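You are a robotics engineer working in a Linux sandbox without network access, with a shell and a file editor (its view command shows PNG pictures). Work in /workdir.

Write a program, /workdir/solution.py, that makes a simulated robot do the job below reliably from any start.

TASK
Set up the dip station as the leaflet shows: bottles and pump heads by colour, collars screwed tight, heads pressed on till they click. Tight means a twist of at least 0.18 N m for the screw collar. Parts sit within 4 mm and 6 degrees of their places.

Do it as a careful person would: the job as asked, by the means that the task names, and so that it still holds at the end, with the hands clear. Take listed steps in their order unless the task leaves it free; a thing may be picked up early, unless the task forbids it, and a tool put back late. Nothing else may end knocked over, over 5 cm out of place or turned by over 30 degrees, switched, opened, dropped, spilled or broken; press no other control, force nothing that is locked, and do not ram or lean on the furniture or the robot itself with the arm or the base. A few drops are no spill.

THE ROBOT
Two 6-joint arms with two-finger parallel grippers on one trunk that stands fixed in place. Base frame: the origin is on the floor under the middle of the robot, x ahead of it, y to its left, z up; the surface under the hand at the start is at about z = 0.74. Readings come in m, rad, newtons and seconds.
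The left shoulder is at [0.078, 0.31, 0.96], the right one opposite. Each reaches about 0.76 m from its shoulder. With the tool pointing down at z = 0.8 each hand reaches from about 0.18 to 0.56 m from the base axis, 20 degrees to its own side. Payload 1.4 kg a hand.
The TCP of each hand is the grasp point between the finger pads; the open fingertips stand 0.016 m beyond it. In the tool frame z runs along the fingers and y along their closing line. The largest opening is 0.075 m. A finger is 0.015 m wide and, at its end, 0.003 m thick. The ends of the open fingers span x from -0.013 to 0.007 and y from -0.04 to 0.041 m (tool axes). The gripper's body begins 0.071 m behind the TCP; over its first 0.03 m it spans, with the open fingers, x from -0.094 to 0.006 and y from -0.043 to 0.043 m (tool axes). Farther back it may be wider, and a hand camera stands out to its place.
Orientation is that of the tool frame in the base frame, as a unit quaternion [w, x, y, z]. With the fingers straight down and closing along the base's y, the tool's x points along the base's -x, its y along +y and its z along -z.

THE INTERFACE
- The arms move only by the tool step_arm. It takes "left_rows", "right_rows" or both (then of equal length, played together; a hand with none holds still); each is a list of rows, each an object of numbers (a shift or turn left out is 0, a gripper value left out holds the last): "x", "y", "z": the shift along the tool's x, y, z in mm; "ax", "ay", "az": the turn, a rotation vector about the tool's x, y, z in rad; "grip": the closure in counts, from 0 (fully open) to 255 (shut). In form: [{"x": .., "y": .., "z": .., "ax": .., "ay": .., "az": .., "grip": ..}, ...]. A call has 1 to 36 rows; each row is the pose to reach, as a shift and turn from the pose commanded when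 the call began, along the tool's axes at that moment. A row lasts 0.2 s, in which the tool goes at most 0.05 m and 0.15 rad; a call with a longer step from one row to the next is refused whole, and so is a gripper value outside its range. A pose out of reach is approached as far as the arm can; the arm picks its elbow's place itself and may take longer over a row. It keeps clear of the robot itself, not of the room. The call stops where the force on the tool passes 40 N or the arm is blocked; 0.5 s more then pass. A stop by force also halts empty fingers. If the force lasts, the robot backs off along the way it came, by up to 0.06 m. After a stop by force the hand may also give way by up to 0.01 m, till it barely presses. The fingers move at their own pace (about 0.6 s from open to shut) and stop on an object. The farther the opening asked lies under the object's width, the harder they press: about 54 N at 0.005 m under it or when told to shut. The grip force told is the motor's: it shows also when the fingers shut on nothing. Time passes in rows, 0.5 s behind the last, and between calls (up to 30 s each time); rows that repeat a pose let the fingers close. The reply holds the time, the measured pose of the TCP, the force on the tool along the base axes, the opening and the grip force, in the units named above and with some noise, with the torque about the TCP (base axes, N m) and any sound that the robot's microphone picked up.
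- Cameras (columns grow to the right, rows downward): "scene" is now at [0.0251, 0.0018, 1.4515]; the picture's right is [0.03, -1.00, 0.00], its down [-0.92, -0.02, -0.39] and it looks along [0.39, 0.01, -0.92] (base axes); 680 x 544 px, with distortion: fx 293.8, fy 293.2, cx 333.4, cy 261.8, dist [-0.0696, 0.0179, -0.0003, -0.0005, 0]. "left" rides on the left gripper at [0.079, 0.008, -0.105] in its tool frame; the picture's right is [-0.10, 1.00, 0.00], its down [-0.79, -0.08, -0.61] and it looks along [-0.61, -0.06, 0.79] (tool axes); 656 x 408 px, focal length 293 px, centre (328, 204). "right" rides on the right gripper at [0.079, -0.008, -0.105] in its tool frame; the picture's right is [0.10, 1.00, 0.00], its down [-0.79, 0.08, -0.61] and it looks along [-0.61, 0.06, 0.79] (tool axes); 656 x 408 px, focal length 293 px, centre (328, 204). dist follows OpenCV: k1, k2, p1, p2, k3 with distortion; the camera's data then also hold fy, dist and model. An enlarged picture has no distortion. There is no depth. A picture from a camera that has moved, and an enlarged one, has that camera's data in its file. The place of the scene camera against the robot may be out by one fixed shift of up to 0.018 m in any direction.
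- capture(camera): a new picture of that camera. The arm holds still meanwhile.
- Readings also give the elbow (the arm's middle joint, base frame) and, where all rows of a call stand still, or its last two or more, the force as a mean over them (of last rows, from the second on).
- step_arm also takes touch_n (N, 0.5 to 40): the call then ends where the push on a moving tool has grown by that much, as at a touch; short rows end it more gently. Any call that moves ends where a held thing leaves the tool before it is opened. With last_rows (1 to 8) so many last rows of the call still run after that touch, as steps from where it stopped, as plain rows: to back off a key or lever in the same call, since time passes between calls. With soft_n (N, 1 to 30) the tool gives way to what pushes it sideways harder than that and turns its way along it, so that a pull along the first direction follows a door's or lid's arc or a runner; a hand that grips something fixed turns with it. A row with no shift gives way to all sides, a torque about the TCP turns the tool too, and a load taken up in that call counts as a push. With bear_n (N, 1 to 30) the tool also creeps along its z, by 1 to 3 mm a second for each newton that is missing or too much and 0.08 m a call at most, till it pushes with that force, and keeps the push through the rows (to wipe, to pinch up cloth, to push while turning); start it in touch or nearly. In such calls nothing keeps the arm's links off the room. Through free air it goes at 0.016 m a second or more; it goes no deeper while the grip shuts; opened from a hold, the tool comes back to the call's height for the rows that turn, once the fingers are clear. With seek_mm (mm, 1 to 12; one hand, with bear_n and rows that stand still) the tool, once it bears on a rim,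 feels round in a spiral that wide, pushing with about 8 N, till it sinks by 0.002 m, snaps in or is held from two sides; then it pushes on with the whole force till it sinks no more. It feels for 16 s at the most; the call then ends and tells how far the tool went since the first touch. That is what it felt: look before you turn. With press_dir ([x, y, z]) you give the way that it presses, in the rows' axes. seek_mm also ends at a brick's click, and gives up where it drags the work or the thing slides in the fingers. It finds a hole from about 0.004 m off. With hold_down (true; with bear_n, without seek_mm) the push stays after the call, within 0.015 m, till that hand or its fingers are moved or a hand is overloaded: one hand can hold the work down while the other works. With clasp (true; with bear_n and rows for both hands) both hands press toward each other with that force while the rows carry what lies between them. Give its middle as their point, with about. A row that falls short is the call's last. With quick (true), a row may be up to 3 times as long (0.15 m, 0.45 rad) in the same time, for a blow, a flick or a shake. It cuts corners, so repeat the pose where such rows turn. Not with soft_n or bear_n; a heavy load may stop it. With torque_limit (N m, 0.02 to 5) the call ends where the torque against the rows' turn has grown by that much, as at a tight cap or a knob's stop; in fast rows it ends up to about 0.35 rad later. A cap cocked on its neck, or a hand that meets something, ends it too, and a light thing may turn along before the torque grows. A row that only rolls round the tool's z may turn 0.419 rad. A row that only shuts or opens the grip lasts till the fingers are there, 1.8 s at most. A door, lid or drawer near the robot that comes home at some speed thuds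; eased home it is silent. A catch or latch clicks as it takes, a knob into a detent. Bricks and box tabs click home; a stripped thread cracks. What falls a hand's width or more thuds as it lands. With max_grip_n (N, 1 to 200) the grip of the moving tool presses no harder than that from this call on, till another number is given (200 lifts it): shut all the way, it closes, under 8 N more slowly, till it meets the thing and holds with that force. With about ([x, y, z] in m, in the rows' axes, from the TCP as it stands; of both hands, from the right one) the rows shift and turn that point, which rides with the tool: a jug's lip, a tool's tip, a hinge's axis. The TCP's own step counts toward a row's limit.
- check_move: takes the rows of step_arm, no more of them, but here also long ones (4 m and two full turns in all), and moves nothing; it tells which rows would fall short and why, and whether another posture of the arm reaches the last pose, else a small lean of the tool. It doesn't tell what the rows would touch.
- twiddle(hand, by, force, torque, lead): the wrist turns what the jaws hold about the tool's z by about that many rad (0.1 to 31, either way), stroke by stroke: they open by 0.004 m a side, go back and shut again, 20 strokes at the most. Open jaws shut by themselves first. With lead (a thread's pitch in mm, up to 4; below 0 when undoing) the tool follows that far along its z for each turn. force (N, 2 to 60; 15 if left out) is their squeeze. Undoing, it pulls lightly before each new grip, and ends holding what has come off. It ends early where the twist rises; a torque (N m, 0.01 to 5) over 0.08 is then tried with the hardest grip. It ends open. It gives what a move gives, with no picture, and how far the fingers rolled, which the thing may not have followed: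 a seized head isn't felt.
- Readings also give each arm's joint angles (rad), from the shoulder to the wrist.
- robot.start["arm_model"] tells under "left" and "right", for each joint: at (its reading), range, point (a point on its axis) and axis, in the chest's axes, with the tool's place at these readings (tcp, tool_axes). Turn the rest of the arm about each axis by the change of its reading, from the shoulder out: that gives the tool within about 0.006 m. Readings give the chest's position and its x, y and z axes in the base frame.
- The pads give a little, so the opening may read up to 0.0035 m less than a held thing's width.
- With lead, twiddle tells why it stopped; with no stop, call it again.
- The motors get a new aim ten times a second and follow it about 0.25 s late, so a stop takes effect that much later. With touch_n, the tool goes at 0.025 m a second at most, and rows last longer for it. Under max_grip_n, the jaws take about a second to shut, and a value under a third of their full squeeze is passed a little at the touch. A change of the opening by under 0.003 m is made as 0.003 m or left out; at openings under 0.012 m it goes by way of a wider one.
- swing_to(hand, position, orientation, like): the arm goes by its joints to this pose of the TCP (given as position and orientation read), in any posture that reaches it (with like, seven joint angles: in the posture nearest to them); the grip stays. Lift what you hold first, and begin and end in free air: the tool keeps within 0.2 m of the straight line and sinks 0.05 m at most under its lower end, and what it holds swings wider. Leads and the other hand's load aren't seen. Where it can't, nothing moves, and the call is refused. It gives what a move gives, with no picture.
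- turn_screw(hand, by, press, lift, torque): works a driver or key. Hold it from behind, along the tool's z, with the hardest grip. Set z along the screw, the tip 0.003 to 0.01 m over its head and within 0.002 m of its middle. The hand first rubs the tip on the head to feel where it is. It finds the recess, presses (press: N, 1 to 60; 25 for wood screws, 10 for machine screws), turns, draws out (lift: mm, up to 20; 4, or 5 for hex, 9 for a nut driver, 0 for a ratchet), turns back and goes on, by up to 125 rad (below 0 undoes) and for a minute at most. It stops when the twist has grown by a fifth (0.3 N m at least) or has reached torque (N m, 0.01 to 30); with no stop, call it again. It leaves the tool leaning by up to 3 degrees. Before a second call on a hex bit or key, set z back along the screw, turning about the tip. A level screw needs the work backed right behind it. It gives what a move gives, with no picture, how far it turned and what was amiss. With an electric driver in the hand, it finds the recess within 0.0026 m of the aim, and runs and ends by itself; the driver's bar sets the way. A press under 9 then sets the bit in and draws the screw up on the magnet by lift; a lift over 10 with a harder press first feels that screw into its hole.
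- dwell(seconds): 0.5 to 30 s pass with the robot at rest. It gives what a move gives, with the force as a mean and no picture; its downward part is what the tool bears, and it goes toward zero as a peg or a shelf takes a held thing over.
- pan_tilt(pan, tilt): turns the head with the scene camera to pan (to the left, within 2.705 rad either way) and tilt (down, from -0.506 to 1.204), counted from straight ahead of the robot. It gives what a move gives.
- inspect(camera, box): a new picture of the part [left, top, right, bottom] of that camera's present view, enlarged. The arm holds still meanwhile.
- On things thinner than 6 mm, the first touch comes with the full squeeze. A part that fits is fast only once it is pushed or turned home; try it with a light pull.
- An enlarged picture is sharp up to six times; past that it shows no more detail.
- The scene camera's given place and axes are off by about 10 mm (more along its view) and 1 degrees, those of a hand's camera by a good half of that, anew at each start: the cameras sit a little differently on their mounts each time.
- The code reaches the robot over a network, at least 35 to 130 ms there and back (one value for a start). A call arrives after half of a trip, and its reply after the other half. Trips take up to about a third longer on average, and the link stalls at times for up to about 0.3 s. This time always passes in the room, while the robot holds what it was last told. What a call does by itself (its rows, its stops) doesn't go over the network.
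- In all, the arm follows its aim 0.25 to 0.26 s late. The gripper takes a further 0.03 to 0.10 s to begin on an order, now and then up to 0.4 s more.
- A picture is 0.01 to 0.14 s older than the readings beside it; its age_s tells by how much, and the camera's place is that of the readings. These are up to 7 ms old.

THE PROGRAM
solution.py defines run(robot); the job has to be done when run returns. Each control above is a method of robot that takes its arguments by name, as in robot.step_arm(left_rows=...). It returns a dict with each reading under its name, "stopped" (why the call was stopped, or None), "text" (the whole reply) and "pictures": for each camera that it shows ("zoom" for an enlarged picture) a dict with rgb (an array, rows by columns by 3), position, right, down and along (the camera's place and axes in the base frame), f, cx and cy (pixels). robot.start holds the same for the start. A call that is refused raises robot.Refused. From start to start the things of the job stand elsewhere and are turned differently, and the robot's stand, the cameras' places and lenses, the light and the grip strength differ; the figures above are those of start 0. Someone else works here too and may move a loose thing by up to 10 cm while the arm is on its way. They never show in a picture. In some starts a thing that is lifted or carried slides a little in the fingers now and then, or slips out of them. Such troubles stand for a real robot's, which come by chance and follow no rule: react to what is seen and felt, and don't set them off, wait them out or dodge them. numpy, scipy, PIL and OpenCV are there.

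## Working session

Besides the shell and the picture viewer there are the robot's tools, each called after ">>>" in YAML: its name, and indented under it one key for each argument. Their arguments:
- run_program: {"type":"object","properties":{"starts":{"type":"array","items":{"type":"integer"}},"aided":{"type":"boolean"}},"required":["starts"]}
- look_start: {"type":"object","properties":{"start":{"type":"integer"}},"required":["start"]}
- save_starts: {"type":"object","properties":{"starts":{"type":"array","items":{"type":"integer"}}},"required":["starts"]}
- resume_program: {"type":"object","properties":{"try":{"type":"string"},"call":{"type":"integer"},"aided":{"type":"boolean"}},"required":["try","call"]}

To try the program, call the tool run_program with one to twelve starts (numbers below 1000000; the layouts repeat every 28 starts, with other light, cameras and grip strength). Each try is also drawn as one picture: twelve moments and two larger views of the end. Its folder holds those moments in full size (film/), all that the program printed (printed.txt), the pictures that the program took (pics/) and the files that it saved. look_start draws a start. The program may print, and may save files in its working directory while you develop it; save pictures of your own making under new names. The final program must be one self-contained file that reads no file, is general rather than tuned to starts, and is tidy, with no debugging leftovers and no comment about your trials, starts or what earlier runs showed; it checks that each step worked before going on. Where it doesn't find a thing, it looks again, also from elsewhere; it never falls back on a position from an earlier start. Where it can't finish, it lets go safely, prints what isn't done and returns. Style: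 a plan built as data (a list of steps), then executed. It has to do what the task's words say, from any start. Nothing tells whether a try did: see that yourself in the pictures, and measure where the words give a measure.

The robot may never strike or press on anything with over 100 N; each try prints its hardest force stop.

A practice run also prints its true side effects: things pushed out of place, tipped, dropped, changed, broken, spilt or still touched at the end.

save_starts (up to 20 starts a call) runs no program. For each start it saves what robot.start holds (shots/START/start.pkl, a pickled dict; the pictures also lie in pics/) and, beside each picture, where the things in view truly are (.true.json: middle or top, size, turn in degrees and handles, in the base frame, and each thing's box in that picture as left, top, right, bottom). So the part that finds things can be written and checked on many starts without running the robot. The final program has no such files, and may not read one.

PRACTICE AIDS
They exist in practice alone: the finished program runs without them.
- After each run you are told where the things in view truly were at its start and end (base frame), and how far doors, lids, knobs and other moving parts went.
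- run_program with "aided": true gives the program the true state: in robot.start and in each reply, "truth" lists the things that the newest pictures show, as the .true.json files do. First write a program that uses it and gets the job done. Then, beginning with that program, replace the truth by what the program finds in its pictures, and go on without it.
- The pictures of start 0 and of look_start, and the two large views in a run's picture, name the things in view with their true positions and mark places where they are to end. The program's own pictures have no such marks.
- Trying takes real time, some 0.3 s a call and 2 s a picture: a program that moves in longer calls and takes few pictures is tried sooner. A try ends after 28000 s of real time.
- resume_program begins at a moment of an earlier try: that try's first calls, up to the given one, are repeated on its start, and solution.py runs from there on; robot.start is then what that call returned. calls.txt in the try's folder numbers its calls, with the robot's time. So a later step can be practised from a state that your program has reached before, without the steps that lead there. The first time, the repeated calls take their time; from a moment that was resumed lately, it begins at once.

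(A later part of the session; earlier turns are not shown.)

```bash
cd /workdir && cat src/d_vision.py
```

```text
# ---------------------------------------------------------------- pictures

class Picture:
    """A camera picture that rides on a frame whose axes are right, down and along."""

    def __init__(self, data, frame, gripper, tint):
        self.frame, self.gripper, self.tint = frame, gripper, tint
        self.f, self.centre = data['f'], np.array([data['cx'], data['cy']]) - 0.5
        self.raw = np.asarray(data['rgb'])
        self.size = np.array(self.raw.shape[1::-1])
        self.rgb = cv2.GaussianBlur(self.raw.astype(np.float32), (0, 0), 0.8)
        self.slopes = [cv2.Scharr(self.rgb, cv2.CV_32F, *d, scale=1 / 32) for d in ((1, 0), (0, 1))]

    def project(self, points):
        local = apply(inverse(self.frame.world), points)
        return local[..., :2] * self.f / np.maximum(local[..., 2:], 1e-3) + self.centre, local[..., 2]

    def rays(self, pixels):
        local = np.hstack([(pixels - self.centre) / self.f, np.ones((len(pixels), 1))])
        return unit(local) @ self.frame.world[:3, :3].T

    def inside(self, pixels, margin=2):
        return np.all((pixels >= margin) & (pixels <= self.size - 1 - margin), -1)

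    def shows(self, points, margin=-30):
        pixels, depth = self.project(points)
        return np.any(self.inside(pixels, margin) & (depth > 0))

    def covered(self, frames):
        """A mask of the pixels that these frames' solids cover."""
        mask = np.zeros(self.raw.shape[:2], np.uint8)
        for frame in frames:
            for solid in frame.solids:
                pixels, depth = self.project(apply(frame.world, solid.points))
                if np.sum(depth > 0.005) > 2:
                    cv2.fillConvexPoly(mask, cv2.convexHull(pixels[depth > 0.005].round().astype(np.int32)), 1)
        return mask


def sample(image, pixels):
    pixels = np.asarray(pixels, np.float32)
    flat = pixels.reshape(-1, 2)
    rows = -(-len(flat) // 1024)
    padded = np.resize(flat, (rows, 1024, 2))
    values = cv2.remap(image, padded, None, cv2.INTER_LINEAR, borderMode=cv2.BORDER_REPLICATE)
    return values.reshape(rows * 1024, -1)[:len(flat)].reshape(*pixels.shape[:-1], -1)


def shade(rgb):
    """Redness, blueness and brightness, all as logarithms."""
    r, g, b = np.moveaxis(np.log(rgb + 10.), -1, 0)
    return np.stack([r - g, b - g, (r + g + b) / 3], -1)


def likeness(shades, paint):
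    """How well each shade suits its paint, from 0 to 1."""
    off = np.maximum(np.maximum(SHADE_LOW[paint] - shades, shades - SHADE_HIGH[paint]), 0) / SHADE_SLACK[paint]
    return np.exp(-0.5 * np.sum(off ** 2, -1))


def outline(picture, frames, wanted, spacing=4.):
    """Points on the wanted frames' visible edges, with their picture normals and the paint on both sides."""
    eye = picture.frame.position
    frames = frames + picture.gripper
    found = [(np.zeros((0, 3)), np.zeros((0, 2)), np.zeros(0, int), np.zeros(0, int))]
    for i, frame in enumerate(frames):
        pieces = [j for j, solid in enumerate(frame.solids) if not solid.mute]
        if frame not in wanted or not pieces:
            continue
        world = frame.world
        edges = np.vstack([frame.solids[j].edges for j in pieces])
        piece = np.concatenate([np.full(len(frame.solids[j].edges), j) for j in pieces])
        sight = apply(inverse(world), eye) - edges[:, :3]
        left, right = np.sum(edges[:, 6:9] * sight, 1) > 0, np.sum(edges[:, 9:] * sight, 1) > 0
        sharp = np.sum(edges[:, 6:9] * edges[:, 9:], 1) < np.cos(40 * DEG)
        keep = (left != right) | (sharp & left & right)
        a, b, piece = apply(world, edges[keep, :3]), apply(world, edges[keep, 3:6]), piece[keep]
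        (pa, da), (pb, db) = picture.project(a), picture.project(b)
        length = np.where((da > 0.015) & (db > 0.015), np.minimum(norm(pb - pa), 900), 0)
        total = np.cumsum(length)
        marks = np.arange(spacing / 2, total[-1] if len(total) else 0, spacing)
        k = np.searchsorted(total, marks)
        share = np.clip((marks - total[k]) / np.maximum(length[k], 1e-9) + 1, 0, 1)
        tangent = unit(pb - pa)[k]
        found.append((a[k] + (b - a)[k] * share[:, None], tangent[:, ::-1] * [1, -1], np.full(len(k), i), piece[k]))
    points, normals, owner, piece = (np.concatenate(part) for part in zip(*found))
    pixels, _ = picture.project(points)
    keep = picture.inside(pixels, 3)
    points, normals, owner, piece, pixels = points[keep], normals[keep], owner[keep], piece[keep], pixels[keep]
    if not len(points):
        return None
    rays = picture.rays(np.vstack([pixels + side * normals for side in (-0.7, 0.7, -3, 3)]))
    distance, normal, paint, hit_owner, hit_piece = (
        v.reshape(4, len(points), *v.shape[1:]) for v in cast(frames, eye, rays))
    own = (hit_owner[:2] == owner) & (hit_piece[:2] == piece)
    reach = norm(points - eye)
    step = 1.5 * MM + 5 * reach / picture.f
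    unhidden = np.all(own | (distance[:2] > reach - step), 0)
    differs = (paint[0] != paint[1]) | (np.sum(normal[0] * normal[1], 1) < 0.8) | \
        (np.abs(np.minimum(distance[0], 9) - np.minimum(distance[1], 9)) > 3 * step)
    finger = PAINTS.index('finger')
    own_paint = np.where(own[0], paint[0], paint[1])
    clear = np.where(own_paint == finger, paint[0] != paint[1], ~np.any((paint == finger) & (distance < reach - 8 * MM), 0))
    keep = own.any(0) & unhidden & differs & clear
    sides = np.where(paint[:2] == paint[2:], paint[:2], 0).T
    if not keep.any():
        return None
    solid = (100 * owner + piece)[keep]
    return dict(points=points[keep], pixels=pixels[keep], normals=normals[keep], sides=sides[keep], piece=piece[keep],
                owner=np.array(frames)[owner[keep]], plain=(paint[0] == paint[1])[keep], trust=np.bincount(solid)[solid] ** -.5)


def edge_candidates(picture, edge, reach, count=4):
    """For each outline point, the likeliest real edges along its normal: offsets in pixels and weights."""
    offsets = np.arange(-reach - 3, reach + 4.)
    normals = edge['normals'][:, None]
    tangents = normals[..., ::-1] * [1, -1]
    line = edge['pixels'][:, None] + offsets[:, None] * normals
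    lines = np.stack([line + k * tangents for k in (-1.3, 0, 1.3)])
    gx, gy, rgb = (sample(image, lines).mean(0) for image in (*picture.slopes, picture.rgb))
    across = norm(gx * normals[..., :1] + gy * normals[..., 1:])
    along = norm(gx * tangents[..., :1] + gy * tangents[..., 1:])
    before, here, after = across[:, 2:-4], across[:, 3:-3], across[:, 4:-2]
    shades = shade(rgb) - picture.tint
    suits = likeness(shades[:, 1:-5], edge['sides'][:, :1]) * likeness(shades[:, 5:-1], edge['sides'][:, 1:])
    suits = np.maximum(suits, likeness(shades[:, :-6], edge['sides'][:, :1]) * likeness(shades[:, 6:], edge['sides'][:, 1:]))
    floor = (1.2 + 0.02 * rgb[:, 3:-3].mean(-1)) * np.where(edge['plain'], 1, 1.8)[:, None]
    weight = here ** 2 / (here ** 2 + floor ** 2) * (here ** 2 / (here ** 2 + along[:, 3:-3] ** 2 + 1e-6)) ** 6
    weight *= (0.03 + 0.97 * suits) * ((here >= before) & (here > after)) * picture.inside(line[:, 3:-3])
    fine = offsets[3:-3] + 0.5 * (before - after) / np.minimum(before - 2 * here + after, -1e-6)
    best = np.argsort(-weight, 1)[:, :count]
    weight = np.take_along_axis(weight, best, 1)
    return np.where(weight > 0, np.take_along_axis(fine, best, 1), 0), weight


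def edge_jacobian(picture, edge, free):
    """How far each outline point moves along its normal when the free frames are nudged."""
    axes = picture.frame.world[:3, :3]
    local = apply(inverse(picture.frame.world), edge['points'])
    flat = edge['normals'] * picture.f / local[:, 2:]
    pull = np.c_[flat, -np.sum(flat * local[:, :2], 1) / local[:, 2]] @ axes.T
    jacobian = np.zeros((len(pull), 6 * len(free)))
    for k, frame in enumerate(free):
        carried = np.zeros(len(pull))
        for owner in set(edge['owner']):
            carried[edge['owner'] == owner] = frame in owner.chain()
        carried -= frame in picture.frame.chain()
        jacobian[:, 6 * k:6 * k + 6] = carried[:, None] * np.c_[pull, np.cross(edge['points'] - frame.position, pull)]
    return jacobian


def spread(shift, angle):
    """Square root of a pose's covariance, from mm and degrees (one number or one for each axis)."""
    return np.diag(np.r_[np.ones(3) * shift * MM, np.ones(3) * angle * DEG])


class Fit:
    """Moves the free frames, within the root of their covariance, till the wanted edges lie on those in the pictures."""

    STRAY = 0.15

    def __init__(self, pictures, frames, wanted, free, root):
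        self.pictures, self.frames, self.wanted, self.free, self.root = pictures, frames, wanted, free, root
        self.first = [frame.local for frame in free]
        self.turns = [np.eye(3) if f.parent is None else f.parent.world[:3, :3] for f in free]
        self.state = np.zeros(len(root))
        self.random = np.random.default_rng(0)
        if not self.measure(3):
            return
        reach = int(min(3 * np.percentile(norm(self.jacobian), 80), 50))
        for width in [w for w in (reach, reach // 2, reach // 4) if w > 4] + [4, 3]:
            if not self.measure(width):
                break
            step = self.explore(width) if width > 4 else np.zeros_like(self.state)
            self.move(self.settle(step, (2., 1.4, 1., 1., .9, .9)) if width > 3 else self.finish())

    def measure(self, width):
        parts = []
        for picture in self.pictures:
            edge = outline(picture, self.frames, self.wanted)
            if edge:
                parts.append((edge_jacobian(picture, edge, self.free) @ self.root,
                              *edge_candidates(picture, edge, width), edge['owner'], edge['trust']))
        self.owner, self.agreement, self.covariance = [], np.zeros(0), np.eye(len(self.state))
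        if parts:
            self.jacobian, self.offsets, self.weights, self.owner, self.trust = (np.concatenate(part) for part in zip(*parts))
        return bool(parts)

    def explore(self, width):
        """The best of many random steps, drawn ever more narrowly."""
        pick = self.random.permutation(len(self.offsets))[:500]
        jacobian, grid = self.jacobian[pick], np.arange(-width - 6, width + 6.5, 0.5)
        size = len(self.state)
        normal = jacobian.T @ jacobian / len(pick)
        best = np.zeros((1, size))
        for blur, scatter, count in ((max(width / 6, 1.5), width * .7, 2500), (max(width / 10, 1.3), width / 4, 1500),
                                     (1.2, width / 9, 1000)):
            table = np.log(self.STRAY + np.max(self.weights[pick, :, None] * np.exp(
                -0.5 * ((grid - self.offsets[pick, :, None]) / blur) ** 2), 1))
            root = np.linalg.cholesky(np.linalg.inv(np.eye(size) * (width / scatter) ** 2 / 3 + normal / scatter ** 2))
            steps = np.vstack([best, best[self.random.integers(len(best), size=count)] +
                               self.random.normal(size=(count, size)) @ root.T])
            cells = np.clip(((steps @ jacobian.T - grid[0]) * 2 + .5).astype(int), 0, len(grid) - 1)
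            score = table[np.arange(len(pick)), cells].sum(1) * 0.4 - 0.5 * np.sum((steps + self.state) ** 2, 1)
            best = steps[np.argsort(-score)[:12]]
        settled = [self.settle(step, (2., 1.4, 1., 1.)) for step in [*best[:6], np.zeros(size)]]
        return max(settled, key=self.merit)

    def merit(self, step):
        misses = self.offsets - (self.jacobian @ step)[:, None]
        match = np.max(self.weights * np.exp(-0.5 * misses ** 2), 1)
        return 0.4 * np.log(self.STRAY + match).sum() - 0.5 * np.sum((step + self.state) ** 2)

    def solve(self, step, blur, trust=1.):
        """The step that best meets the edges near those of the given step, and its information matrix."""
        near = self.weights * np.exp(-0.5 * ((self.offsets - (self.jacobian @ step)[:, None]) / blur) ** 2)
        share = near * np.reshape(trust, (-1, 1)) / (near.sum(1, keepdims=True) + self.STRAY) / blur ** 2
        normal = (self.jacobian.T * share.sum(1)) @ self.jacobian + np.eye(len(step))
        return np.linalg.solve(normal, self.jacobian.T @ np.sum(share * self.offsets, 1) - self.state), normal

    def settle(self, step, blurs):
        for blur in blurs:
            step, _ = self.solve(step, blur)
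        return step

    def finish(self):
        """The last step, in which the points of one solid count for less: gloss and shadow shift whole edges."""
        step = self.settle(np.zeros_like(self.state), (.9,) * 3)
        self.agreement = np.max((self.weights > 0.15) * (np.abs(self.offsets - (self.jacobian @ step)[:, None]) < 1.4), 1)
        step, normal = self.solve(step, .9, self.trust)
        self.covariance = np.linalg.inv(normal)
        return step

    def move(self, step):
        self.state = self.state + step
        changes = (self.root @ self.state).reshape(-1, 6)
        for frame, first, axes, change in zip(self.free, self.first, self.turns, changes):
            frame.local = nudged(first, np.r_[axes.T @ change[:3], axes.T @ change[3:]])

    def undo(self):
        for frame, first in zip(self.free, self.first):
            frame.local = first

    def support(self, frame=None):
        """The share of the outline (of one frame, or of all) that was found, and how many points that is."""
        found = self.agreement[[frame in (None, owner) for owner in self.owner]]
        return found.sum() / max(len(found), 1), int(found.sum())

    def weakest(self):
        """The share of the outline that was found, counted for the level shift of the last frame that it backs least."""
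        if not len(self.owner):
            return 0.
        pull = np.linalg.solve(self.root.T, self.jacobian.T)[-6:-4] * MM
        found, whole = (pull * self.agreement) @ pull.T, pull @ pull.T
        return np.linalg.eigvals(np.linalg.solve(whole + 1e-3 * np.eye(2), found)).real.min()


def paint_match(picture, frames, thing):
    """How well the colours suit a thing where it should show, how well the table beside it, and how much of it shows."""
    pixels, depth = picture.project(apply(thing.world, thing.skin))
    low, high = pixels[depth > 0.005].min(0, initial=1e4), pixels[depth > 0.005].max(0, initial=-1e4)
    grid = np.random.default_rng(0).random((900, 2)) * (high - low + 16) + low - 8
    eye, rays = picture.frame.position, picture.rays(grid)
    whole = np.sum(cast([thing], eye, rays)[3] == 0)
    _, _, paint, owner, _ = cast([thing] + [f for f in frames + picture.gripper if f is not thing], eye, rays)
    shades = shade(sample(picture.rgb, grid)) - picture.tint
    suits, table = likeness(shades, paint), likeness(shades, PAINTS.index('table'))
    shows, beside = (owner == 0) & picture.inside(grid), (paint == PAINTS.index('table')) & picture.inside(grid)
    if not shows.any():
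        return 0., 0., 0.
    return min(suits[shows].mean(), 2 * (1 - table[shows].mean())), table[beside].sum() / (beside.sum() + 5), shows.sum() / whole


def paint_marks(picture, solids, place):
    """Points on a thing at this place with the paint that shows there, and points just beside it with paint -1."""
    model, eye = Frame('', solids, place), picture.frame.position
    corners = apply(place, np.vstack([solid.points for solid in solids]))
    sight = unit(corners.mean(0) - eye)
    right = unit(np.cross(sight, UP + 0.01))
    across = np.array([right, np.cross(sight, right)])
    flat = (corners - corners.mean(0)) @ across.T
    step = np.sqrt(np.prod(np.ptp(flat, axis=0)) / 160)
    grid = np.stack(np.meshgrid(*(np.arange(low - 2.5 * step, high + 2.5 * step, step)
                                  for low, high in zip(flat.min(0), flat.max(0)))), -1)
    rays = unit(corners.mean(0) + grid.reshape(-1, 2) @ across - eye)
    distance, _, paint, owner, _ = cast([model], eye, rays)
    gap, nearest = distance_transform_edt((owner < 0).reshape(grid.shape[:2]), return_indices=True)
    distance = distance[np.ravel_multi_index(nearest, grid.shape[:2]).ravel()]
    keep = np.where(owner < 0, np.abs(gap.ravel() - 2) < 0.5, paint != PAINTS.index('hole'))
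    return (eye + rays * distance[:, None] - place[:3, 3])[keep], np.where(owner < 0, -1, paint)[keep]


def scan(picture, solids, rests, known, centre, span, count=3):
    """The likeliest poses, by colour, of a thing that lies in one of these rests within a span round a centre."""
    cell, level, border = 4 * MM, 8 * MM, 64
    shades = shade(picture.rgb) - picture.tint
    open_view = 1 - picture.covered(known + picture.gripper)
    table = likeness(shades, PAINTS.index('table'))
    contrast = {paint: likeness(shades, paint) - table for paint in {s.paint for s in solids if s.paint in TELLING}}
    contrast[-1] = -np.max(list(contrast.values()), 0)
    contrast = {paint: (image * open_view).astype(np.float32) for paint, image in contrast.items()}
    sx, sy = (np.asarray(span) / cell).astype(int)
    cells = np.stack(np.meshgrid(np.arange(-sx - border, sx + border + 1), np.arange(-sy - border, sy + border + 1),
                                 [0], indexing='ij'), -1)[:, :, 0] * cell + centre
    layers, scores = {}, []
    for rest in rests:
        marks, paints = paint_marks(picture, solids, shifted(rest, centre))
        score = np.zeros((2 * sx + 1, 2 * sy + 1), np.float32)
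        for mark, paint in zip(marks + rest[:3, 3], paints):
            if paint in contrast:
                key = paint, round(mark[2] / level)
                if key not in layers:
                    pixels, depth = picture.project(cells + UP * key[1] * level)
                    layers[key] = sample(contrast[paint], pixels)[..., 0] * picture.inside(pixels) * (depth > 0)
                i, j = np.clip(np.round(mark[:2] / cell).astype(int) + border, 0, 2 * border)
                weight = 0.3 / np.sum(paints < 0) if paint < 0 else 0.7 / np.sum(paints >= 0)
                score += weight * layers[key][i:i + 2 * sx + 1, j:j + 2 * sy + 1]
        scores.append(score)
    scores, found = np.array(scores), []
    for _ in range(count):
        k, i, j = np.unravel_index(scores.argmax(), scores.shape)
        if scores[k, i, j] < 0.25:
            break
        found.append(shifted(rests[k], cells[i + border, j + border]))
        scores[k, max(i - 5, 0):i + 6, max(j - 5, 0):j + 6] = 0
    return found


def surface(solids, count=200):
    """Points spread over the outside of some solids, with their normals and paints."""
    model = Frame('', [solid for solid in solids if solid.paint in TELLING])
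    corners, random, hits = np.vstack([solid.points for solid in solids]), np.random.default_rng(0), []
    centre, radius = corners.mean(0), norm(corners - corners.mean(0)).max()
    for eye in centre + unit(random.normal(size=(100, 3))):
        rays = unit(centre + random.uniform(-radius, radius, (500, 3)) - eye)
        distance, normal, paint, owner, _ = cast([model], eye, rays)
        hits.append(np.c_[eye + rays * np.minimum(distance, 9)[:, None], normal, paint][owner == 0])
    hits = np.vstack(hits)
    apart, chosen = np.full(len(hits), np.inf), []
    for _ in range(count):
        chosen.append(apart.argmax())
        apart = np.minimum(apart, norm(hits[:, :3] - hits[chosen[-1], :3]))
    return hits[chosen, :3], hits[chosen, 3:6], hits[chosen, 6].astype(int)


class Trace:
    """A picture that is kept while its camera moves on, and the paint in it that the known frames don't explain."""

    def __init__(self, picture, frames):
        self.picture = picture = copy(picture)
        picture.frame, *picture.gripper = (Frame('', f.solids, f.world) for f in (picture.frame, *picture.gripper))
        shades = shade(picture.rgb[::2, ::2]) - picture.tint
        pixels = np.stack(np.meshgrid(*(np.arange(0., size, 2) for size in picture.size)), -1).reshape(-1, 2)
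        distance, _, expected = (v.reshape(*shades.shape[:2], -1).squeeze()
                                 for v in cast(frames + picture.gripper, picture.frame.position, picture.rays(pixels))[:3])
        likes = np.array([likeness(shades, paint) for paint in range(len(PAINTS))], np.float32)
        likes[PAINTS.index('any')] = 0.8
        near = [cv2.dilate((expected == paint).astype(np.uint8), np.ones((3, 3))) for paint in range(len(PAINTS))]
        self.distance, self.gains = distance, likes - np.maximum(np.max(likes * near, 0), 0.3)

    def evidence(self, points, paints, normals=None):
        """For each point, from -1 to 1, how much speaks for this paint there; nothing does where it would be hidden."""
        pixels, depth = self.picture.project(points)
        columns, rows = np.moveaxis(np.clip(pixels / 2 + 0.5, 0, np.array(self.distance.shape[::-1]) - 1).astype(int), -1, 0)
        sight = self.picture.frame.position - points
        reach = norm(sight)
        shows = self.picture.inside(pixels) & (depth > 0) & (reach < self.distance[rows, columns] + 2 * MM)
        facing = 1 if normals is None else 4 * np.maximum(np.sum(normals * sight, -1), 0) / reach
        return self.gains[paints, rows, columns] * shows * facing


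def guess_poses(traces, solids, rests, obstacles, spot):
    """Poses of a thing that touches a spot, turned as in one of its rests or in any way, from the likeliest by colour on."""
    (points, normals, paints), random = surface(solids), np.random.default_rng(0)
    middle = points.mean(0)
    points, axes = points - middle, np.concatenate([np.array(rests)[:, :3, :3], Rotation.random(600, random).as_matrix()])
    placed = lambda used: points[:used] @ axes.swapaxes(-1, -2) + centres[..., None, :]
    axes = np.repeat(axes[:, None], 30, 1)
    centres = spot - 0.8 * (axes @ random.choice(points, axes.shape[:2])[..., None])[..., 0]
    for kept, used, scatter in zip((240, 160, 120, 100, 90, 80, 70, 60), (50, 80, 120, *[200] * 5), np.geomspace(1, .15, 8)):
        turned = normals[:used] @ axes.swapaxes(-1, -2)
        scores = np.mean([trace.evidence(placed(used), paints[:used], turned).mean(-1) for trace in traces], 0)
        if used > 80:
            gap = gaps(obstacles, placed(40).reshape(-1, 3), 0.02).reshape(*scores.shape, -1).min(-1)
            scores -= 20 * np.maximum(-gap - MM, 0) + 10 * np.maximum(gap - 5 * MM, 0)
        order = np.argsort(-scores.max(1))[:kept]
        axes, centres = (v[order, scores[order].argmax(1), None] for v in (axes, centres))
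        steps = random.normal(size=(kept, 30, 6)) * scatter * np.repeat([7 * MM, 0.07], 3) * (np.arange(30) > 0)[:, None]
        axes, centres = turn(steps[..., 3:].reshape(-1, 3)).reshape(kept, 30, 3, 3) @ axes, centres + steps[..., :3]
    return [place @ pose(-middle) for place in map(pose, centres[:, 0], axes[:, 0])]
```

```bash
cd /workdir && cat src/a_math.py src/b_solid.py src/c_models.py
```

```text
from collections import namedtuple
from copy import copy
from itertools import permutations, product

import cv2
import numpy as np
from scipy.linalg import block_diag
from scipy.ndimage import distance_transform_edt, gaussian_filter
from scipy.spatial import ConvexHull
from scipy.spatial.transform import Rotation

MM = 1e-3
DEG = np.pi / 180
UP = np.array([0., 0., 1.])


# ---------------------------------------------------------------- poses

def turn(vector):
    return Rotation.from_rotvec(np.asarray(vector, float)).as_matrix()


def turn_vector(matrix):
    return Rotation.from_matrix(matrix).as_rotvec()


def pose(position=(0, 0, 0), axes=None):
    out = np.eye(4)
    out[:3, 3] = position
    if axes is not None:
        out[:3, :3] = axes
    return out


def upright(position, yaw=0.):
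    return pose(position, turn(UP * yaw))


def inverse(p):
    return pose(-p[:3, :3].T @ p[:3, 3], p[:3, :3].T)


def apply(p, points):
    return np.asarray(points) @ p[:3, :3].T + p[:3, 3]


def nudged(p, change):
    """A pose shifted by change[:3] and turned about its own origin by change[3:] (outer axes)."""
    return pose(p[:3, 3] + change[:3], turn(change[3:]) @ p[:3, :3])


def shifted(p, shift):
    return pose(p[:3, 3] + shift, p[:3, :3])


def difference(a, b):
    """The change that nudges b into a."""
    return np.r_[a[:3, 3] - b[:3, 3], turn_vector(a[:3, :3] @ b[:3, :3].T)]


def tool_axes(heading, lean):
    """Fingers pointing down, leaning out by `lean` toward `heading`, closing along a level line."""
    return turn(UP * heading) @ turn([0, -lean, 0]) @ np.diag([-1., 1., -1.])


def yaw_of(p):
    return np.arctan2(p[1, 0] - p[0, 1], p[0, 0] + p[1, 1])


def tilt_of(p):
    return np.arccos(np.clip(p[2, 2], -1, 1))


def wrap(angle, period=2 * np.pi):
    return (angle + period / 2) % period - period / 2


def norm(v):
    return np.linalg.norm(v, axis=-1)


def unit(v):
    return v / np.maximum(norm(v), 1e-12)[..., None]


# ---------------------------------------------------------------- shapes

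PAINTS = ('any', 'hole', 'table', 'finger', 'black', 'red', 'yellow', 'green', 'white', 'wood', 'steel')
TELLING = range(PAINTS.index('black'), len(PAINTS))


class Solid:
    """A convex piece of one paint, from its corner points in mm. Its edges are looked for unless mute."""

    def __init__(self, points, paint, mute=False):
        points = np.asarray(points, float) * MM
        hull = ConvexHull(points)
        self.points = points[hull.vertices]
        self.paint, self.mute = PAINTS.index(paint), mute
        _, first = np.unique(np.round(hull.equations * [1e4, 1e4, 1e4, 1e5]), axis=0, return_index=True)
        self.planes = hull.equations[first]
        self.low, self.high = points.min(0), points.max(0)
        self.centre = (self.low + self.high) / 2
        self.radius = norm(points - self.centre).max()
        face = np.repeat(np.arange(len(hull.simplices)), 3)
        other = hull.neighbors.ravel()
        ends = np.stack([np.roll(hull.simplices, -k, 1).ravel() for k in (1, 2)], 1)
        left, right = hull.equations[face, :3], hull.equations[other, :3]
        keep = (face < other) & (np.sum(left * right, 1) < 1 - 1e-7)
        self.edges = np.hstack([points[ends[:, 0]], points[ends[:, 1]], left, right])[keep]


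def box(x, y, z, paint, **options):
    return Solid([(a, b, c) for a in x for b in y for c in z], paint, **options)


def lathe(profile, paint, sides=24, at=(0, 0), **options):
    """A round piece from (radius, height) pairs."""
    angles = np.arange(sides) * 2 * np.pi / sides
    grow = 2 / (1 + np.cos(np.pi / sides))
    return Solid([(at[0] + grow * r * np.cos(a), at[1] + grow * r * np.sin(a), z)
                  for r, z in profile for a in angles], paint, **options)


def rounded_box(x, y, z, radius, paint, bevels=(0, 0)):
    """A box with round upright edges, whose lower and upper edges are rounded by the bevels."""
    steps = np.radians([0, 30, 60, 90])
    rings = [(radius - bevel * (1 - np.cos(a)), level + inward * bevel * (1 - np.sin(a)))
             for level, inward, bevel in zip(z, (1, -1), bevels) for a in steps]
    points = [(cx + sx * r * np.cos(a), cy + sy * r * np.sin(a), height) for r, height in rings for a in steps
              for sx, cx in ((-1, x[0] + radius), (1, x[1] - radius)) for sy, cy in ((-1, y[0] + radius), (1, y[1] - radius))]
    return Solid(np.unique(np.round(points, 6), axis=0), paint)


def walls(x, y, z, thickness, paint, **options):
    """Four walls whose outer faces span x and y."""
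    return [box((x[0], x[0] + thickness), y, z, paint, **options), box((x[1] - thickness, x[1]), y, z, paint, **options),
            box(x, (y[0], y[0] + thickness), z, paint, **options), box(x, (y[1] - thickness, y[1]), z, paint, **options)]


class Frame:
    """A place, given in its parent's axes, and the solids that ride on it."""

    def __init__(self, name, solids=(), local=None, parent=None):
        self.name, self.solids, self.parent = name, list(solids), parent
        self.local = np.eye(4) if local is None else local

    @property
    def world(self):
        return self.local if self.parent is None else self.parent.world @ self.local

    @property
    def position(self):
        return self.world[:3, 3]

    def chain(self):
        return [self] + (self.parent.chain() if self.parent else [])

    def hand_to(self, parent):
        world = self.world
        self.parent = parent
        self.local = world if parent is None else inverse(parent.world) @ world


def cast(frames, eye, rays):
    """What each unit ray from the eye meets first: distance, normal, paint, frame and solid numbers."""
    count = len(rays)
    distance, normal = np.full(count, np.inf), np.zeros((count, 3))
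    paint, owner, piece = np.zeros(count, int), np.full(count, -1), np.full(count, -1)
    for i, frame in enumerate(frames):
        world = frame.world
        origin, local = apply(inverse(world), eye), rays @ world[:3, :3]
        for j, solid in enumerate(frame.solids):
            to_centre = solid.centre - origin
            gap = to_centre @ to_centre - solid.radius ** 2
            near = np.flatnonzero(local @ to_centre > np.sqrt(gap)) if gap > 0 else np.arange(count)
            if not len(near):
                continue
            height = solid.planes[:, :3] @ origin + solid.planes[:, 3]
            slope = local[near] @ solid.planes[:, :3].T
            slope[np.abs(slope) < 1e-12] = 1e-12
            along = -height / slope
            entries = np.where(slope < 0, along, -np.inf)
            face = entries.argmax(1)
            enter = entries[np.arange(len(near)), face]
            hit = (enter > 0) & (enter <= np.where(slope > 0, along, np.inf).min(1)) & (enter < distance[near] - 1e-7)
            near = near[hit]
            distance[near], normal[near] = enter[hit], solid.planes[face[hit], :3] @ world[:3, :3].T
            paint[near], owner[near], piece[near] = solid.paint, i, j
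    return distance, normal, paint, owner, piece


def gaps(frames, points, cap=0.06):
    """How far each point is from the nearest solid at least, up to a cap."""
    out = np.full(len(points), cap)
    for frame in frames:
        local = apply(inverse(frame.world), points)
        low, high = np.min([s.low for s in frame.solids], 0), np.max([s.high for s in frame.solids], 0)
        close = np.flatnonzero(np.all((local > low - cap) & (local < high + cap), 1))
        local = local[close]
        for solid in frame.solids:
            near = np.all((local > solid.low - cap) & (local < solid.high + cap), 1)
            gap = (local[near] @ solid.planes[:, :3].T + solid.planes[:, 3]).max(1)
            out[close[near]] = np.minimum(out[close[near]], gap)
    return out


def skin(solids, spacing):
    """Points along the solids' edges, about this far apart."""
    edges = np.vstack([solid.edges for solid in solids])
    points = np.vstack([np.linspace(e[:3], e[3:6], int(norm(e[3:6] - e[:3]) / spacing) + 2) for e in edges])
    return points[np.unique(np.round(points / spacing), axis=0, return_index=True)[1]]


# ---------------------------------------------------------------- the things of the job (mm, origin at the foot)

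COLOURS = ('red', 'yellow', 'green')
POCKET_Y = (85, 0, -85)
RACK_Y = (60, 0, -60)
PLATE_TOP, POCKET_TOP, RECESS_X, RECESS_TOP = 6, 46.3, -67.7, 14
NECK_TOP, FLANGE, BARREL_TOP, STEM_TOP, RACK_TOP = 122, 110, 132, 152, 120
THREAD_START, THREAD_END, SOCKET = 116, 110, 10
LEAD = 3 * MM / (2 * np.pi)
TWIST, FIRM_TWIST = 0.58, 0.36


def station_solids(labels):
    solids = [box((-104.8, 35.3), (-134.9, 134.9), (0, PLATE_TOP), 'black'),
              box((-47.3, -22.6), (-157, 157), (0, 3), 'black'),
              *walls((RECESS_X - 29.5, RECESS_X + 29.5), (-114.4, 114.4), (PLATE_TOP, RECESS_TOP), 4, 'black')]
    for y, colour in zip(POCKET_Y, labels):
        solids += walls((-30.5, 30.5), (y - 30.5, y + 30.5), (PLATE_TOP, POCKET_TOP), 6, 'black')
        solids.append(box((-30.7, -29.5), (y - 26.2, y + 26.2), (26, 44.4), colour))
    return solids


def bottle_solids(colour):
    return [rounded_box((-24, 24), (-24, 24), (0, 102), 5.4, colour, bevels=(1, 5)),
            lathe([(13.3, 102), (13.3, NECK_TOP)], colour), lathe([(9.2, 121), (9.2, 122.05)], 'hole'),
            box((-24.2, 24.2), (-18.1, 18.1), (49.6, 90.4), 'white'), box((-18.1, 18.1), (-24.2, 24.2), (49.6, 90.4), 'white')]


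def head_solids(colour):
    """The spout points along -x."""
    cap = [(14, 20.5), (14.7, 20.8), (15, 21.5), (15, 23), (14.7, 23.7), (14, 24)]
    return [lathe([(12.9, 0), (12.9, 21)], colour), lathe(cap, colour), lathe([(4.8, -.05), (4.8, 1)], 'hole', 16),
            rounded_box((-47.8, 0), (-3.5, 3.5), (14, 20.8), 1.3, colour, bevels=(1.2, 1.2)),
            rounded_box((-47.8, -41), (-3.4, 3.4), (8.7, 14.3), 1.3, colour, bevels=(1.2, 1.2))]


RACK = [box((-35, 35), (-100, 100), (0, 3.9), 'wood'), box((-21.7, 21.7), (-99.8, 99.8), (111.8, 119.6), 'wood'),
        *(box((-21.7, 21.7), (side * 90.2, side * 99.8), (3.9, 119.6), 'wood') for side in (-1, 1))]
PUMP = [lathe([(3, 0), (3, 69.3)], 'white', 12), lathe([(3, 69.3), (7.9, 79.5), (7.9, FLANGE)], 'white'),
        lathe([(13, FLANGE), (13, 111.8)], 'white'), lathe([(6.9, 111.8), (6.9, BARREL_TOP - 1), (6, BARREL_TOP)], 'white'),
        lathe([(4.45, BARREL_TOP), (4.45, STEM_TOP - 1), (3.6, STEM_TOP)], 'white', 16)]
COLLAR = [lathe([(18.9, 0), (18.9, 18)], 'white'), lathe([(7.5, 17), (7.5, 18.05)], 'hole'), lathe([(14.5, -.05), (14.5, 1)], 'hole')]
PAN = [rounded_box((-25, 25), (-110, 110), (0, 24), 6, 'steel', bevels=(5, 0))]
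OPEN_PAN = [box((-24, 24), (-109, 109), (0, 4), 'steel', mute=True), *walls((-25, 25), (-110, 110), (4, 24), 2, 'steel', mute=True)]
PALM = [box((-94, 2), (-43, 43), (-101, -70), 'finger', mute=True)]

# A pinch closes on a middle across a width, from some headings or else along the thing's axis; the tips reach past the middle.
Pinch = namedtuple('Pinch', 'middle width headings reaches', defaults=(np.arange(0, 360, 15), (7, 3)))
SQUARE = (0, 90, 180, 270)
PINCHES = {'pan': [Pinch((0, y, 21), 50, (90, 270)) for y in (-40, 0, 40)],
           'bottle': [*(Pinch((0, 0, z), 48, SQUARE, (15, 0)) for z in (25, 55, 85)), Pinch((0, 0, 112), 26.6)],
           'pump': [Pinch((0, 0, 125.5), 13.8), Pinch((0, 0, 92), 15.8), Pinch((0, 0, 144), 8.9)],
           'collar': [*(Pinch((0, 0, z), 37.6) for z in (5.5, 12.5)), Pinch((0, 0, 9), 18, None, (5, -6))],
           'head': [*(Pinch((0, 0, z), 28) for z in (5, 9, 15)), Pinch((0, 0, 12), 24, None, (5, -3)),
                    Pinch((-16.4, 0, 18), 62.8, (90, 270), (3,)), Pinch((-27, 0, 17.4), 7, (0, 180))]}

# period: the turn after which a thing looks the same. To be fitted, it is pinched across a width, at one height from its top
# side and at another from below, from some headings, with its axis through a point of the tool. Fallen, a side is down.
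Kind = namedtuple('Kind', 'period width height low headings point sides')
TIP, ALL_ROUND = np.array([-3, 0, 9]) * MM, np.arange(0, 360, 15)
KINDS = {'station': Kind(360, 0, 0, 0, (), TIP, ()), 'rack': Kind(180, 0, 0, 0, (), TIP, ()),
         'pan': Kind(180, 50 * MM, 21 * MM, 21 * MM, (90, 270), TIP, ()),
         'bottle': Kind(90, 48 * MM, 78 * MM, 60 * MM, SQUARE, np.array([-4, 0, 1]) * MM, [(1, 0, 0)]),
         'pump': Kind(15, 13.8 * MM, 125.5 * MM, 125.5 * MM, ALL_ROUND, TIP, [(1, 0, -.09)]),
         'collar': Kind(15, 37.6 * MM, 12.5 * MM, 5.5 * MM, ALL_ROUND, TIP, [(1, 0, 0), (0, 0, 1)]),
         'head': Kind(360, 28 * MM, 15 * MM, 9 * MM, ALL_ROUND, TIP, [(-.22, .97, -.095), (-.22, -.97, -.095), (0, 0, 1)])}


def finger_solids(side, with_bar):
    """One finger in tool axes, its pad at y = 0; side is the sign of y in which it opens."""
    knee = [(6.5, .5, -12.7), (6.5, 6.9, -12.7), (-29.2, .5, -12.7), (-29.2, 4.5, -12.7)]
    tip = [(5.9, .5, 14), (5.9, 2.8, 14), (-5.9, .5, 16), (-5.9, 1.8, 16), (3, .5, 16), (3, 1.8, 16),
           (-11.9, .5, 9.8), (-11.9, 2.5, 9.8)]
    root = [(6.5, 3.5, -51.2), (6.5, 22.8, -51.2), (-58.8, 2.3, -51.2), (-58.8, 12.5, -51.2),
            (6.5, 3.5, -60), (6.5, 23, -60), (-65.6, 2.3, -60), (-65.6, 14.5, -60)]
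    return [*(Solid(np.array(points) * [1, side, 1], 'finger') for points in (tip + knee, knee + root)),
            box((-70, 7.5), (-36 * side * with_bar, 24 * side), (-76 if with_bar else -63, -58), 'finger', mute=True)]


# Each paint's range of redness, blueness and brightness against the grey fingers, and how sharply that range ends.
SHADES = {'table': ((-.24, .1, 3.9), (-.12, .24, 5.5), (.04, .04, .2)),
          'black': ((-.09, -.05, 2.3), (.03, .1, 4.5), (.04, .04, .2)),
          'finger': ((-.07, -.05, 2.5), (.04, .08, 4.6), (.04, .04, .2)),
          'red': ((.6, -.45, 3), (2, .3, 5.2), (.2, .2, .2)),
          'yellow': ((.12, -2.8, 3), (.5, -.65, 5.3), (.08, .2, .2)),
          'green': ((-1.4, -1, 3), (-.4, -.2, 5.1), (.12, .1, .2)),
          'white': ((-.06, -.13, 4.3), (.07, .05, 5.8), (.04, .04, .2)),
          'steel': ((-.2, -.2, 3.5), (.08, .2, 5.8), (.04, .04, .2)),
          'wood': ((.13, -.55, 3.6), (.35, -.22, 5.2), (.06, .08, .2))}
SHADE_LOW, SHADE_HIGH, SHADE_SLACK = (
    np.array([SHADES.get(paint, ((-9,) * 3, (9,) * 3, (1,) * 3))[k] for paint in PAINTS], float) for k in range(3))
FINGER_BRIGHTNESS = 4.25
```

```bash
cd /workdir && cat tools/hooks.py tools/offline.py tools/dry.py tools/exp_drops.py tools/ed.py tools/sum.sh tools/lg.sh; cat /tmp/d.py; ls runs | tail -30
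```

```text
# ================================================================ development hooks
import pickle, time, sys, traceback, os
np.set_printoptions(precision=1, suppress=True, linewidth=200)
U = np.r_[[MM] * 3, [DEG] * 3]
DEV = dict(calls=0, clock=0, truth=[], log=[], job=None, quiet=False)
_G = globals(); Kind.__new__.__defaults__ = (None,) * len(Kind._fields)
class _P(pickle.Pickler):
    def persistent_id(s, o):
        if o is DEV.get('robot'): return 'robot'
        if isinstance(o, type) and _G.get(o.__name__) is o and o.__module__ == Job.__module__: return o.__name__
class _U(pickle.Unpickler):
    def persistent_load(s, n): return DEV.get('robot') if n == 'robot' else _G[n]
def say(*a):
    if 'robot' in DEV:
        with open('log.txt', 'a') as f: print(f"[{DEV['calls']} {DEV['clock']:.0f}s]", *a, file=f)
    else: print(*a)
def checkpoint(job, step):
    with open(f"ck_{DEV['calls']:04d}.pkl", 'wb') as f: _P(f).dump((job, step))
_call = Hand.call
def _logged(self, name, aims=(), **a):
    DEV['calls'] += 1
    r = _call(self, name, aims, **a)
    DEV['clock'] = r.get('clock', DEV['clock']); DEV['reply'] = r
    if r.get('truth'): DEV['truth'] = r['truth']
    extra = [l for l in r['text'].split('\n') if not l.startswith(('left', 'right', 'chest', 'clock', 'head', 'truth')) and name != 'capture']
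    extra = [e[:200] for e in extra if e != r['stopped'] and 'stopped' not in e and 'times; it has' not in e]
    if r.get('stopped') or extra: say('   robot:', self.side, (r['stopped'] or '').replace('the force on the tool changed by as much as was asked', 'TOUCH').split('; the commanded pose now')[0][:230], extra or '')
    DEV['log'].append(dict(call=DEV['calls'], name=name, side=self.side, args={k: v for k, v in a.items() if 'rows' not in k}, pose=self.pose, angles=self.angles, aim=self.aim,
                           force=self.force, torque=self.torque, opening=self.opening, clock=DEV['clock']))
    return r
Hand.call = _logged
_play = Hand.play
def _play2(self, *a, **k):
    r = _play(self, *a, **k); DEV['log'][-1]['aim'] = self.aim; return r
Hand.play = _play2
def draw(pic, frames, wanted=None, s=2, g=.8):
    im = cv2.resize((255 * (pic.raw / 255.) ** g).astype(np.uint8), None, fx=s, fy=s, interpolation=cv2.INTER_CUBIC)
    e = outline(pic, frames, wanted or frames, spacing=5)
    if e:
        o, w = edge_candidates(pic, e, 3); ok = np.max((w > .15) * (np.abs(o) < 1.3), 1)
        for p, k in zip(e['pixels'], ok):
            cv2.circle(im, tuple(((p + .5) * s * 16 - 8).astype(int)), 16, (0, 255, 255) if k else (255, 0, 255), -1, cv2.LINE_AA, 4)
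    return np.ascontiguousarray(im[::-1, ::-1, ::-1])
def snap(pic, tag=''):
    sc = DEV['job'].scene
    cv2.imwrite(f"ov_{DEV['calls']:04d}_{pic.frame.parent.name[0]}{tag}.jpg", draw(pic, [sc.table] + sc.known(), sc.known()))
def rel(thing):
    sc = DEV['job'].scene
    return difference(inverse(sc.station.world) @ thing.world, np.eye(4)) / U
def truth_of(thing):
    key = thing.name.split()[-1]; sc = DEV['job'].scene; best = None
    mid = apply(inverse(sc.station.world) @ thing.world, (thing.skin.min(0) + thing.skin.max(0)) / 2) + [.608, 0, .74]
    for t in DEV['truth']:
        if t['name'].split()[-1] == key and (thing.colour or '') in t['name']:
            d = mid - t['centre']
            if best is None or norm(d) < norm(best[0]): best = d, t
    if not best: return ''
    return f"err {best[0] / MM} yaw {wrap(rel(thing)[5] - best[1]['yaw'] - 90, thing.kind.period):.1f} tilt {best[1].get('tilt')}"
def dev_collar(job, hand, collar):
    job.other(hand).picture(); y = rel(collar)[1] * MM
    return [(t['yaw'], t['tilt']) for t in DEV['truth'] if abs(t['centre'][1] - y) < .02 and abs(t['centre'][0] - .608) < .02]
_find = Scene.find
def _find2(self, picture, thing, *a, **k):
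    t = time.process_time(); r = _find(self, picture, thing, *a, **k)
    if r: say('  found', thing.name, '%.2f %d w%.2f m%.2f g%.2f s%.2f' % DEV['accepted'][2:8], rel(thing), truth_of(thing), f'{time.process_time() - t:.1f}s')
    return r
Scene.find = _find2
_fit = Scene.sight
def _fit2(self, *a):
    f = _fit(self, *a); DEV['fit'] = f; DEV.setdefault('fits', []).append(f); return f
Scene.sight = _fit2
_look = Scene.look
def _look2(self, hand, focus=None, zoom=None):
    before = hand.pose; DEV['fits'] = []; t = time.process_time()
    r = _look(self, hand, focus, zoom)
    for f in DEV['fits'][:1]: say('  look', hand.side, 'zoom' if zoom is not None else '', '%.2f %d' % f[2:4], difference(hand.pose, before) / U, [m.name for m in f.missing] or '', f'{time.process_time() - t:.1f}s')
    if not focus: snap(r[0])
    return r
Scene.look = _look2
_accept = Scene.accept
def _accept2(self, s): DEV['accepted'] = s; _accept(self, s)
Scene.accept = _accept2
_confirm = Scene.confirm
def _confirm2(self, pictures, thing, *a, **k):
    before = thing.world; DEV['fits'] = []; r = _confirm(self, pictures, thing, *a, **k); A, B, *C = DEV['fits']; B = ([c for c in C if c is DEV['accepted']] + [B])[0]
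    say('  confirm', thing.name, r, '%.2f %d w%.2f m%.2f' % A[2:6], 'WIDE %.2f %d w%.2f m%.2f' % B[2:6] if DEV['accepted'] is B else '', 'moved', difference(thing.world, before) / U, truth_of(thing))
    for p in pictures: snap(p)
    return r
Scene.confirm = _confirm2
_attempt = Job.attempt
class _Stop(BaseException): pass
def _attempt2(self, step):
    texts = [s.text for stage in self.plan() for s in stage]; k = texts.index(step.text)
    if step.text in DEV['done']: return True
    say('STEP', k, step.text); checkpoint(self, list(DEV['done']))
    if k >= LAST and k < len(texts) - 1: raise _Stop
    def action(*a):
        try: step.action(*a)
        except Trouble as e: say('TROUBLE', e); raise
        except ValueError: say(traceback.format_exc()); raise
    ok = _attempt(self, Step(step.text, action, step.arguments))
    if ok: DEV['done'].append(step.text)
    return ok
Job.attempt = _attempt2
def run(robot):
    DEV['robot'] = robot; DEV['reply'] = robot.start; DEV['truth'] = robot.start.get('truth', []); DEV['done'] = []
    if RESUME:
        job, DEV['done'] = _U(open(RESUME, 'rb')).load(); DEV['calls'] = int(RESUME[-8:-4])
        for h in job.hands: h.drift = getattr(h, 'drift', np.zeros(6))
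        for h in job.hands: h.read(robot.start)
        refresh(job)
    else: job = Job(robot)
    DEV['job'] = job
    try:
        if 'prepare' in _G: prepare(job)
        if 'experiment' in _G and RESUME: experiment(job)
        else:
            try:
                left = job.execute(job.plan()); checkpoint(job, DEV['done'])
                say('LEFT', [s.text for s in left]); print('left:', len(left))
            except _Stop: pass
            if 'experiment' in _G: experiment(job)
    except Exception as e: say(traceback.format_exc()); print('EXC', repr(e)); checkpoint(job, DEV['done'])
    say('END')
    pickle.dump(DEV['log'], open('log.pkl', 'wb'))
def refresh(job):
    sc = job.scene; job.planner.failed = getattr(job.planner, 'failed', [])
    for t in sc.collars: t.solids = COLLAR
    for c, t in sc.heads.items(): t.solids = head_solids(c)
    if sc.pan.seated: sc.pan.solids = OPEN_PAN
    for t in sc.things: k = t.name.split()[-1]; t.kind = KINDS[k]; t.pinches = PINCHES.get(k); t.vain_searches = 0
    sc.surveyed = job.order is not None; sc.table.solids[0] = box((200, 1000 * FAR), (-500, 500), (-20, 0), 'table', mute=True)
import subprocess,sys
subprocess.run(['python','/workdir/tools/build.py','--out','/tmp/sol_off.py'],stdout=subprocess.DEVNULL)
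exec(compile(open('/tmp/sol_off.py').read(),'/tmp/sol_off.py','exec'))
import json,glob
def load(path):
    job,step=_U(open(path,'rb')).load();DEV['job']=job;DEV['done']=step if isinstance(step,list) else []
    for t in job.scene.things:
        t.kind=KINDS[t.name.split()[-1]]
        if not hasattr(t,'trust'):t.trust=SURE;t.haunts=[]
    refresh(job)
    for h in job.hands:h.drift=getattr(h,'drift',np.zeros(6))
    return job
def pics_of(run):
    """call number -> (side, data)"""
    log=pickle.load(open(run+'/log.pkl','rb'));log=[l for l in log if l['name'] in('capture','inspect')]
    files=[f for f in sorted(glob.glob(run+'/pics/*.json'),key=lambda f:int(f.split('/')[-1].split('_')[0])) if '/000_' not in f and 'true' not in f]
    files=files[-len(log):]
    return {l['call']:(l,f) for l,f in zip(log,files)}
def picture_of(job,entry):
    l,f=entry;d=json.load(open(f));d['rgb']=cv2.imread(f[:-4]+'png')[...,::-1]
    hand=job.hands[l['side']=='right']
    hand.locate(camera_pose(d)@inverse(hand.told_mount));hand.opening=l['opening']
    for finger,side in zip(hand.fingers,(1,-1)):finger.local=pose([0,side*hand.opening/2,0])
    return hand,Picture(d,hand.camera,[hand.frame]+[Frame('finger',f.solids,f.local,hand.frame) for f in hand.fingers],hand.tint)
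"""kinematic dry run: ideal robot, no vision"""
exec(open('/workdir/tools/offline.py').read())
class Fake:
    def __init__(s,job):s.job=job;s.t=0;s.calls=0;s.turn={};s.verbose=False
def _dry_play(self,aims,opening=None,**o):
    F=DEV['fake'];F.t+=.2*len(aims)+.6;F.calls+=1;stopped=None;text=''
    P=self.linkage.reach(np.array([self.aim,*aims]))[0]
    if 'torque_limit' in o:
        F.turn[0]=F.turn.get(0,0)+1
        if F.turn[0]%8==0:stopped='the torque grew'
    self.torque=np.array([0,0,.7 if sys._getframe(2).f_code.co_name=='twist_home' else 0])
    self.aim=aims[-1];self.readings=self.angles=np.clip(self.angles,self.aim-FRICTION-BACKLASH,self.aim+FRICTION+BACKLASH)
    self.frame.local=nudged(self.linkage.true_poses(self.angles[None],self.calibration)[0],self.slack)
    if 'touch_n' in o and self.held:self.frame.local=raised(self.pose,3*MM);self.aim=self.readings=self.angles=self.postures([nudged(self.pose,-self.slack)])[0]
    if opening is not None:
        if opening==0:
            t=min(F.job.scene.known(),key=lambda t:norm(apply(t.world,UP*t.kind.height)-self.pose[:3,3]));opening=t.kind.width
        self.opening=opening
        for finger,side in zip(self.fingers,(1,-1)):finger.local=pose([0,side*opening/2,0])
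    return dict(stopped=stopped,text='click')
def dry(job):
    DEV['fake']=Fake(job);DEV['job']=job
    Hand.play=_dry_play;Scene.look=lambda s,*a,**k:[None];Scene.confirm=lambda s,p,t,*a,**k:setattr(t,'trust',SURE) or True;globals()['dev_collar']=lambda *a:0
    Hand.press=lambda s,*a:dict(stopped=None,text='click')
    globals()['checkpoint']=lambda *a:None
    globals()['say']=lambda *a:print(*a) if a[0].startswith(('HOP','ARC','TROUBLE')) else None
    return DEV['fake']
_dry0=dry
def dry(job):
    F=_dry0(job);globals()['paint_match']=lambda *a:(1,1,1)
    globals()['say']=lambda *a:print(*a) if a[0].startswith(('HOP','ARC','TROUBLE','RESCUE','RELEASE','Traceback')) else None
    return F

def prepare(job):
    rng = np.random.default_rng(int(abs(job.hands[0].pose[0, 3]) * 1e7) % 100000 + DEV['calls']); dropped = set(); travel = Job.travel
    def travel2(self, hand, goal, opening=None):
        thing = hand.held
        if thing is None or sys._getframe(1).f_code.co_name != 'fetch' or id(thing) in dropped: return travel(self, hand, goal, opening)
        dropped.add(id(thing))
        if rng.random() > CHANCE.get(thing.name.split()[-1], 0): return travel(self, hand, goal, opening)
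        path = list(self.planner.route(hand, goal, 0.018)); k = max(1, int(rng.uniform(.05, 1) * len(path)))
        hand.follow(path[:k], rest=0)
        more = path[k:k + 3] or [path[-1]] * 2; tilt = rng.uniform(-.1, .1)
        say('DROP', thing.name, k, len(path), thing.position / MM)
        hand.follow([p @ pose(axes=turn([0, tilt * (i + 1) / len(more), 0])) for i, p in enumerate(more)], opening=hand.opening + 12 * MM)
        hand.still(3, 0.)
        travel(self, hand, goal, opening)
    Job.travel = travel2
    if QUICK: Job.put_collar = Job.hang_collar
CHANCE = dict(pan=.5, bottle=.4, pump=.5, collar=.35, head=.35); QUICK = True
def sub(f,a,b,n=1):
    f='/workdir/'+f;s=open(f).read();assert s.count(a)>=1,(f,a);open(f,'w').write(s.replace(a,b) if n==0 else s.replace(a,b,n))
def cut(f,a,b,new):
    """replace from a up to (not including) b"""
    f='/workdir/'+f;s=open(f).read();i=s.index(a);j=s.index(b,i+1) if b else len(s);open(f,'w').write(s[:i]+new+s[j:])
#!/bin/bash
for d in "$@"; do echo "== $d $(tail -1 $d/log.txt)"; grep -A0 "TROUBLE\|Error\|LEFT\|not in\|thud\|left the tool\|40 N\|blocked\|crack" $d/log.txt | cut -c1-${W:-170} | head -${N:-25}; done
#!/bin/bash
# key lines of a log
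grep "DROP\|STEP\|TRACK\|IDENT\|RESCUE\|RELEASE\|HOP\|TROUBLE\|Error\|LEFT\|not in\|thud\|left the tool\|40 N\|blocked\|crack\|False\|Traceback" $1/log.txt | cut -c1-${W:-170}
exec(open('/workdir/tools/dry.py').read())
job=load('runs/041_start5/'+sorted(f for f in os.listdir('runs/041_start5') if f.startswith('ck_'))[3]);print(DEV['done'])
F=dry(job);t=time.time()
print([s.text for s in job.execute(job.plan())],F.t,F.calls,time.time()-t)
039_start2
040_start2
041_start0
041_start2
041_start3
041_start5
041_start8
041_start9
042_start5
043_start5
044_start5
045_start5
046_start1
046_start10
046_start11
046_start12
046_start13
046_start4
046_start6
046_start7
046_start8
046_start9
047_start28
047_start29
047_start30
047_start31
047_start32
047_start33
047_start34
047_start35
```

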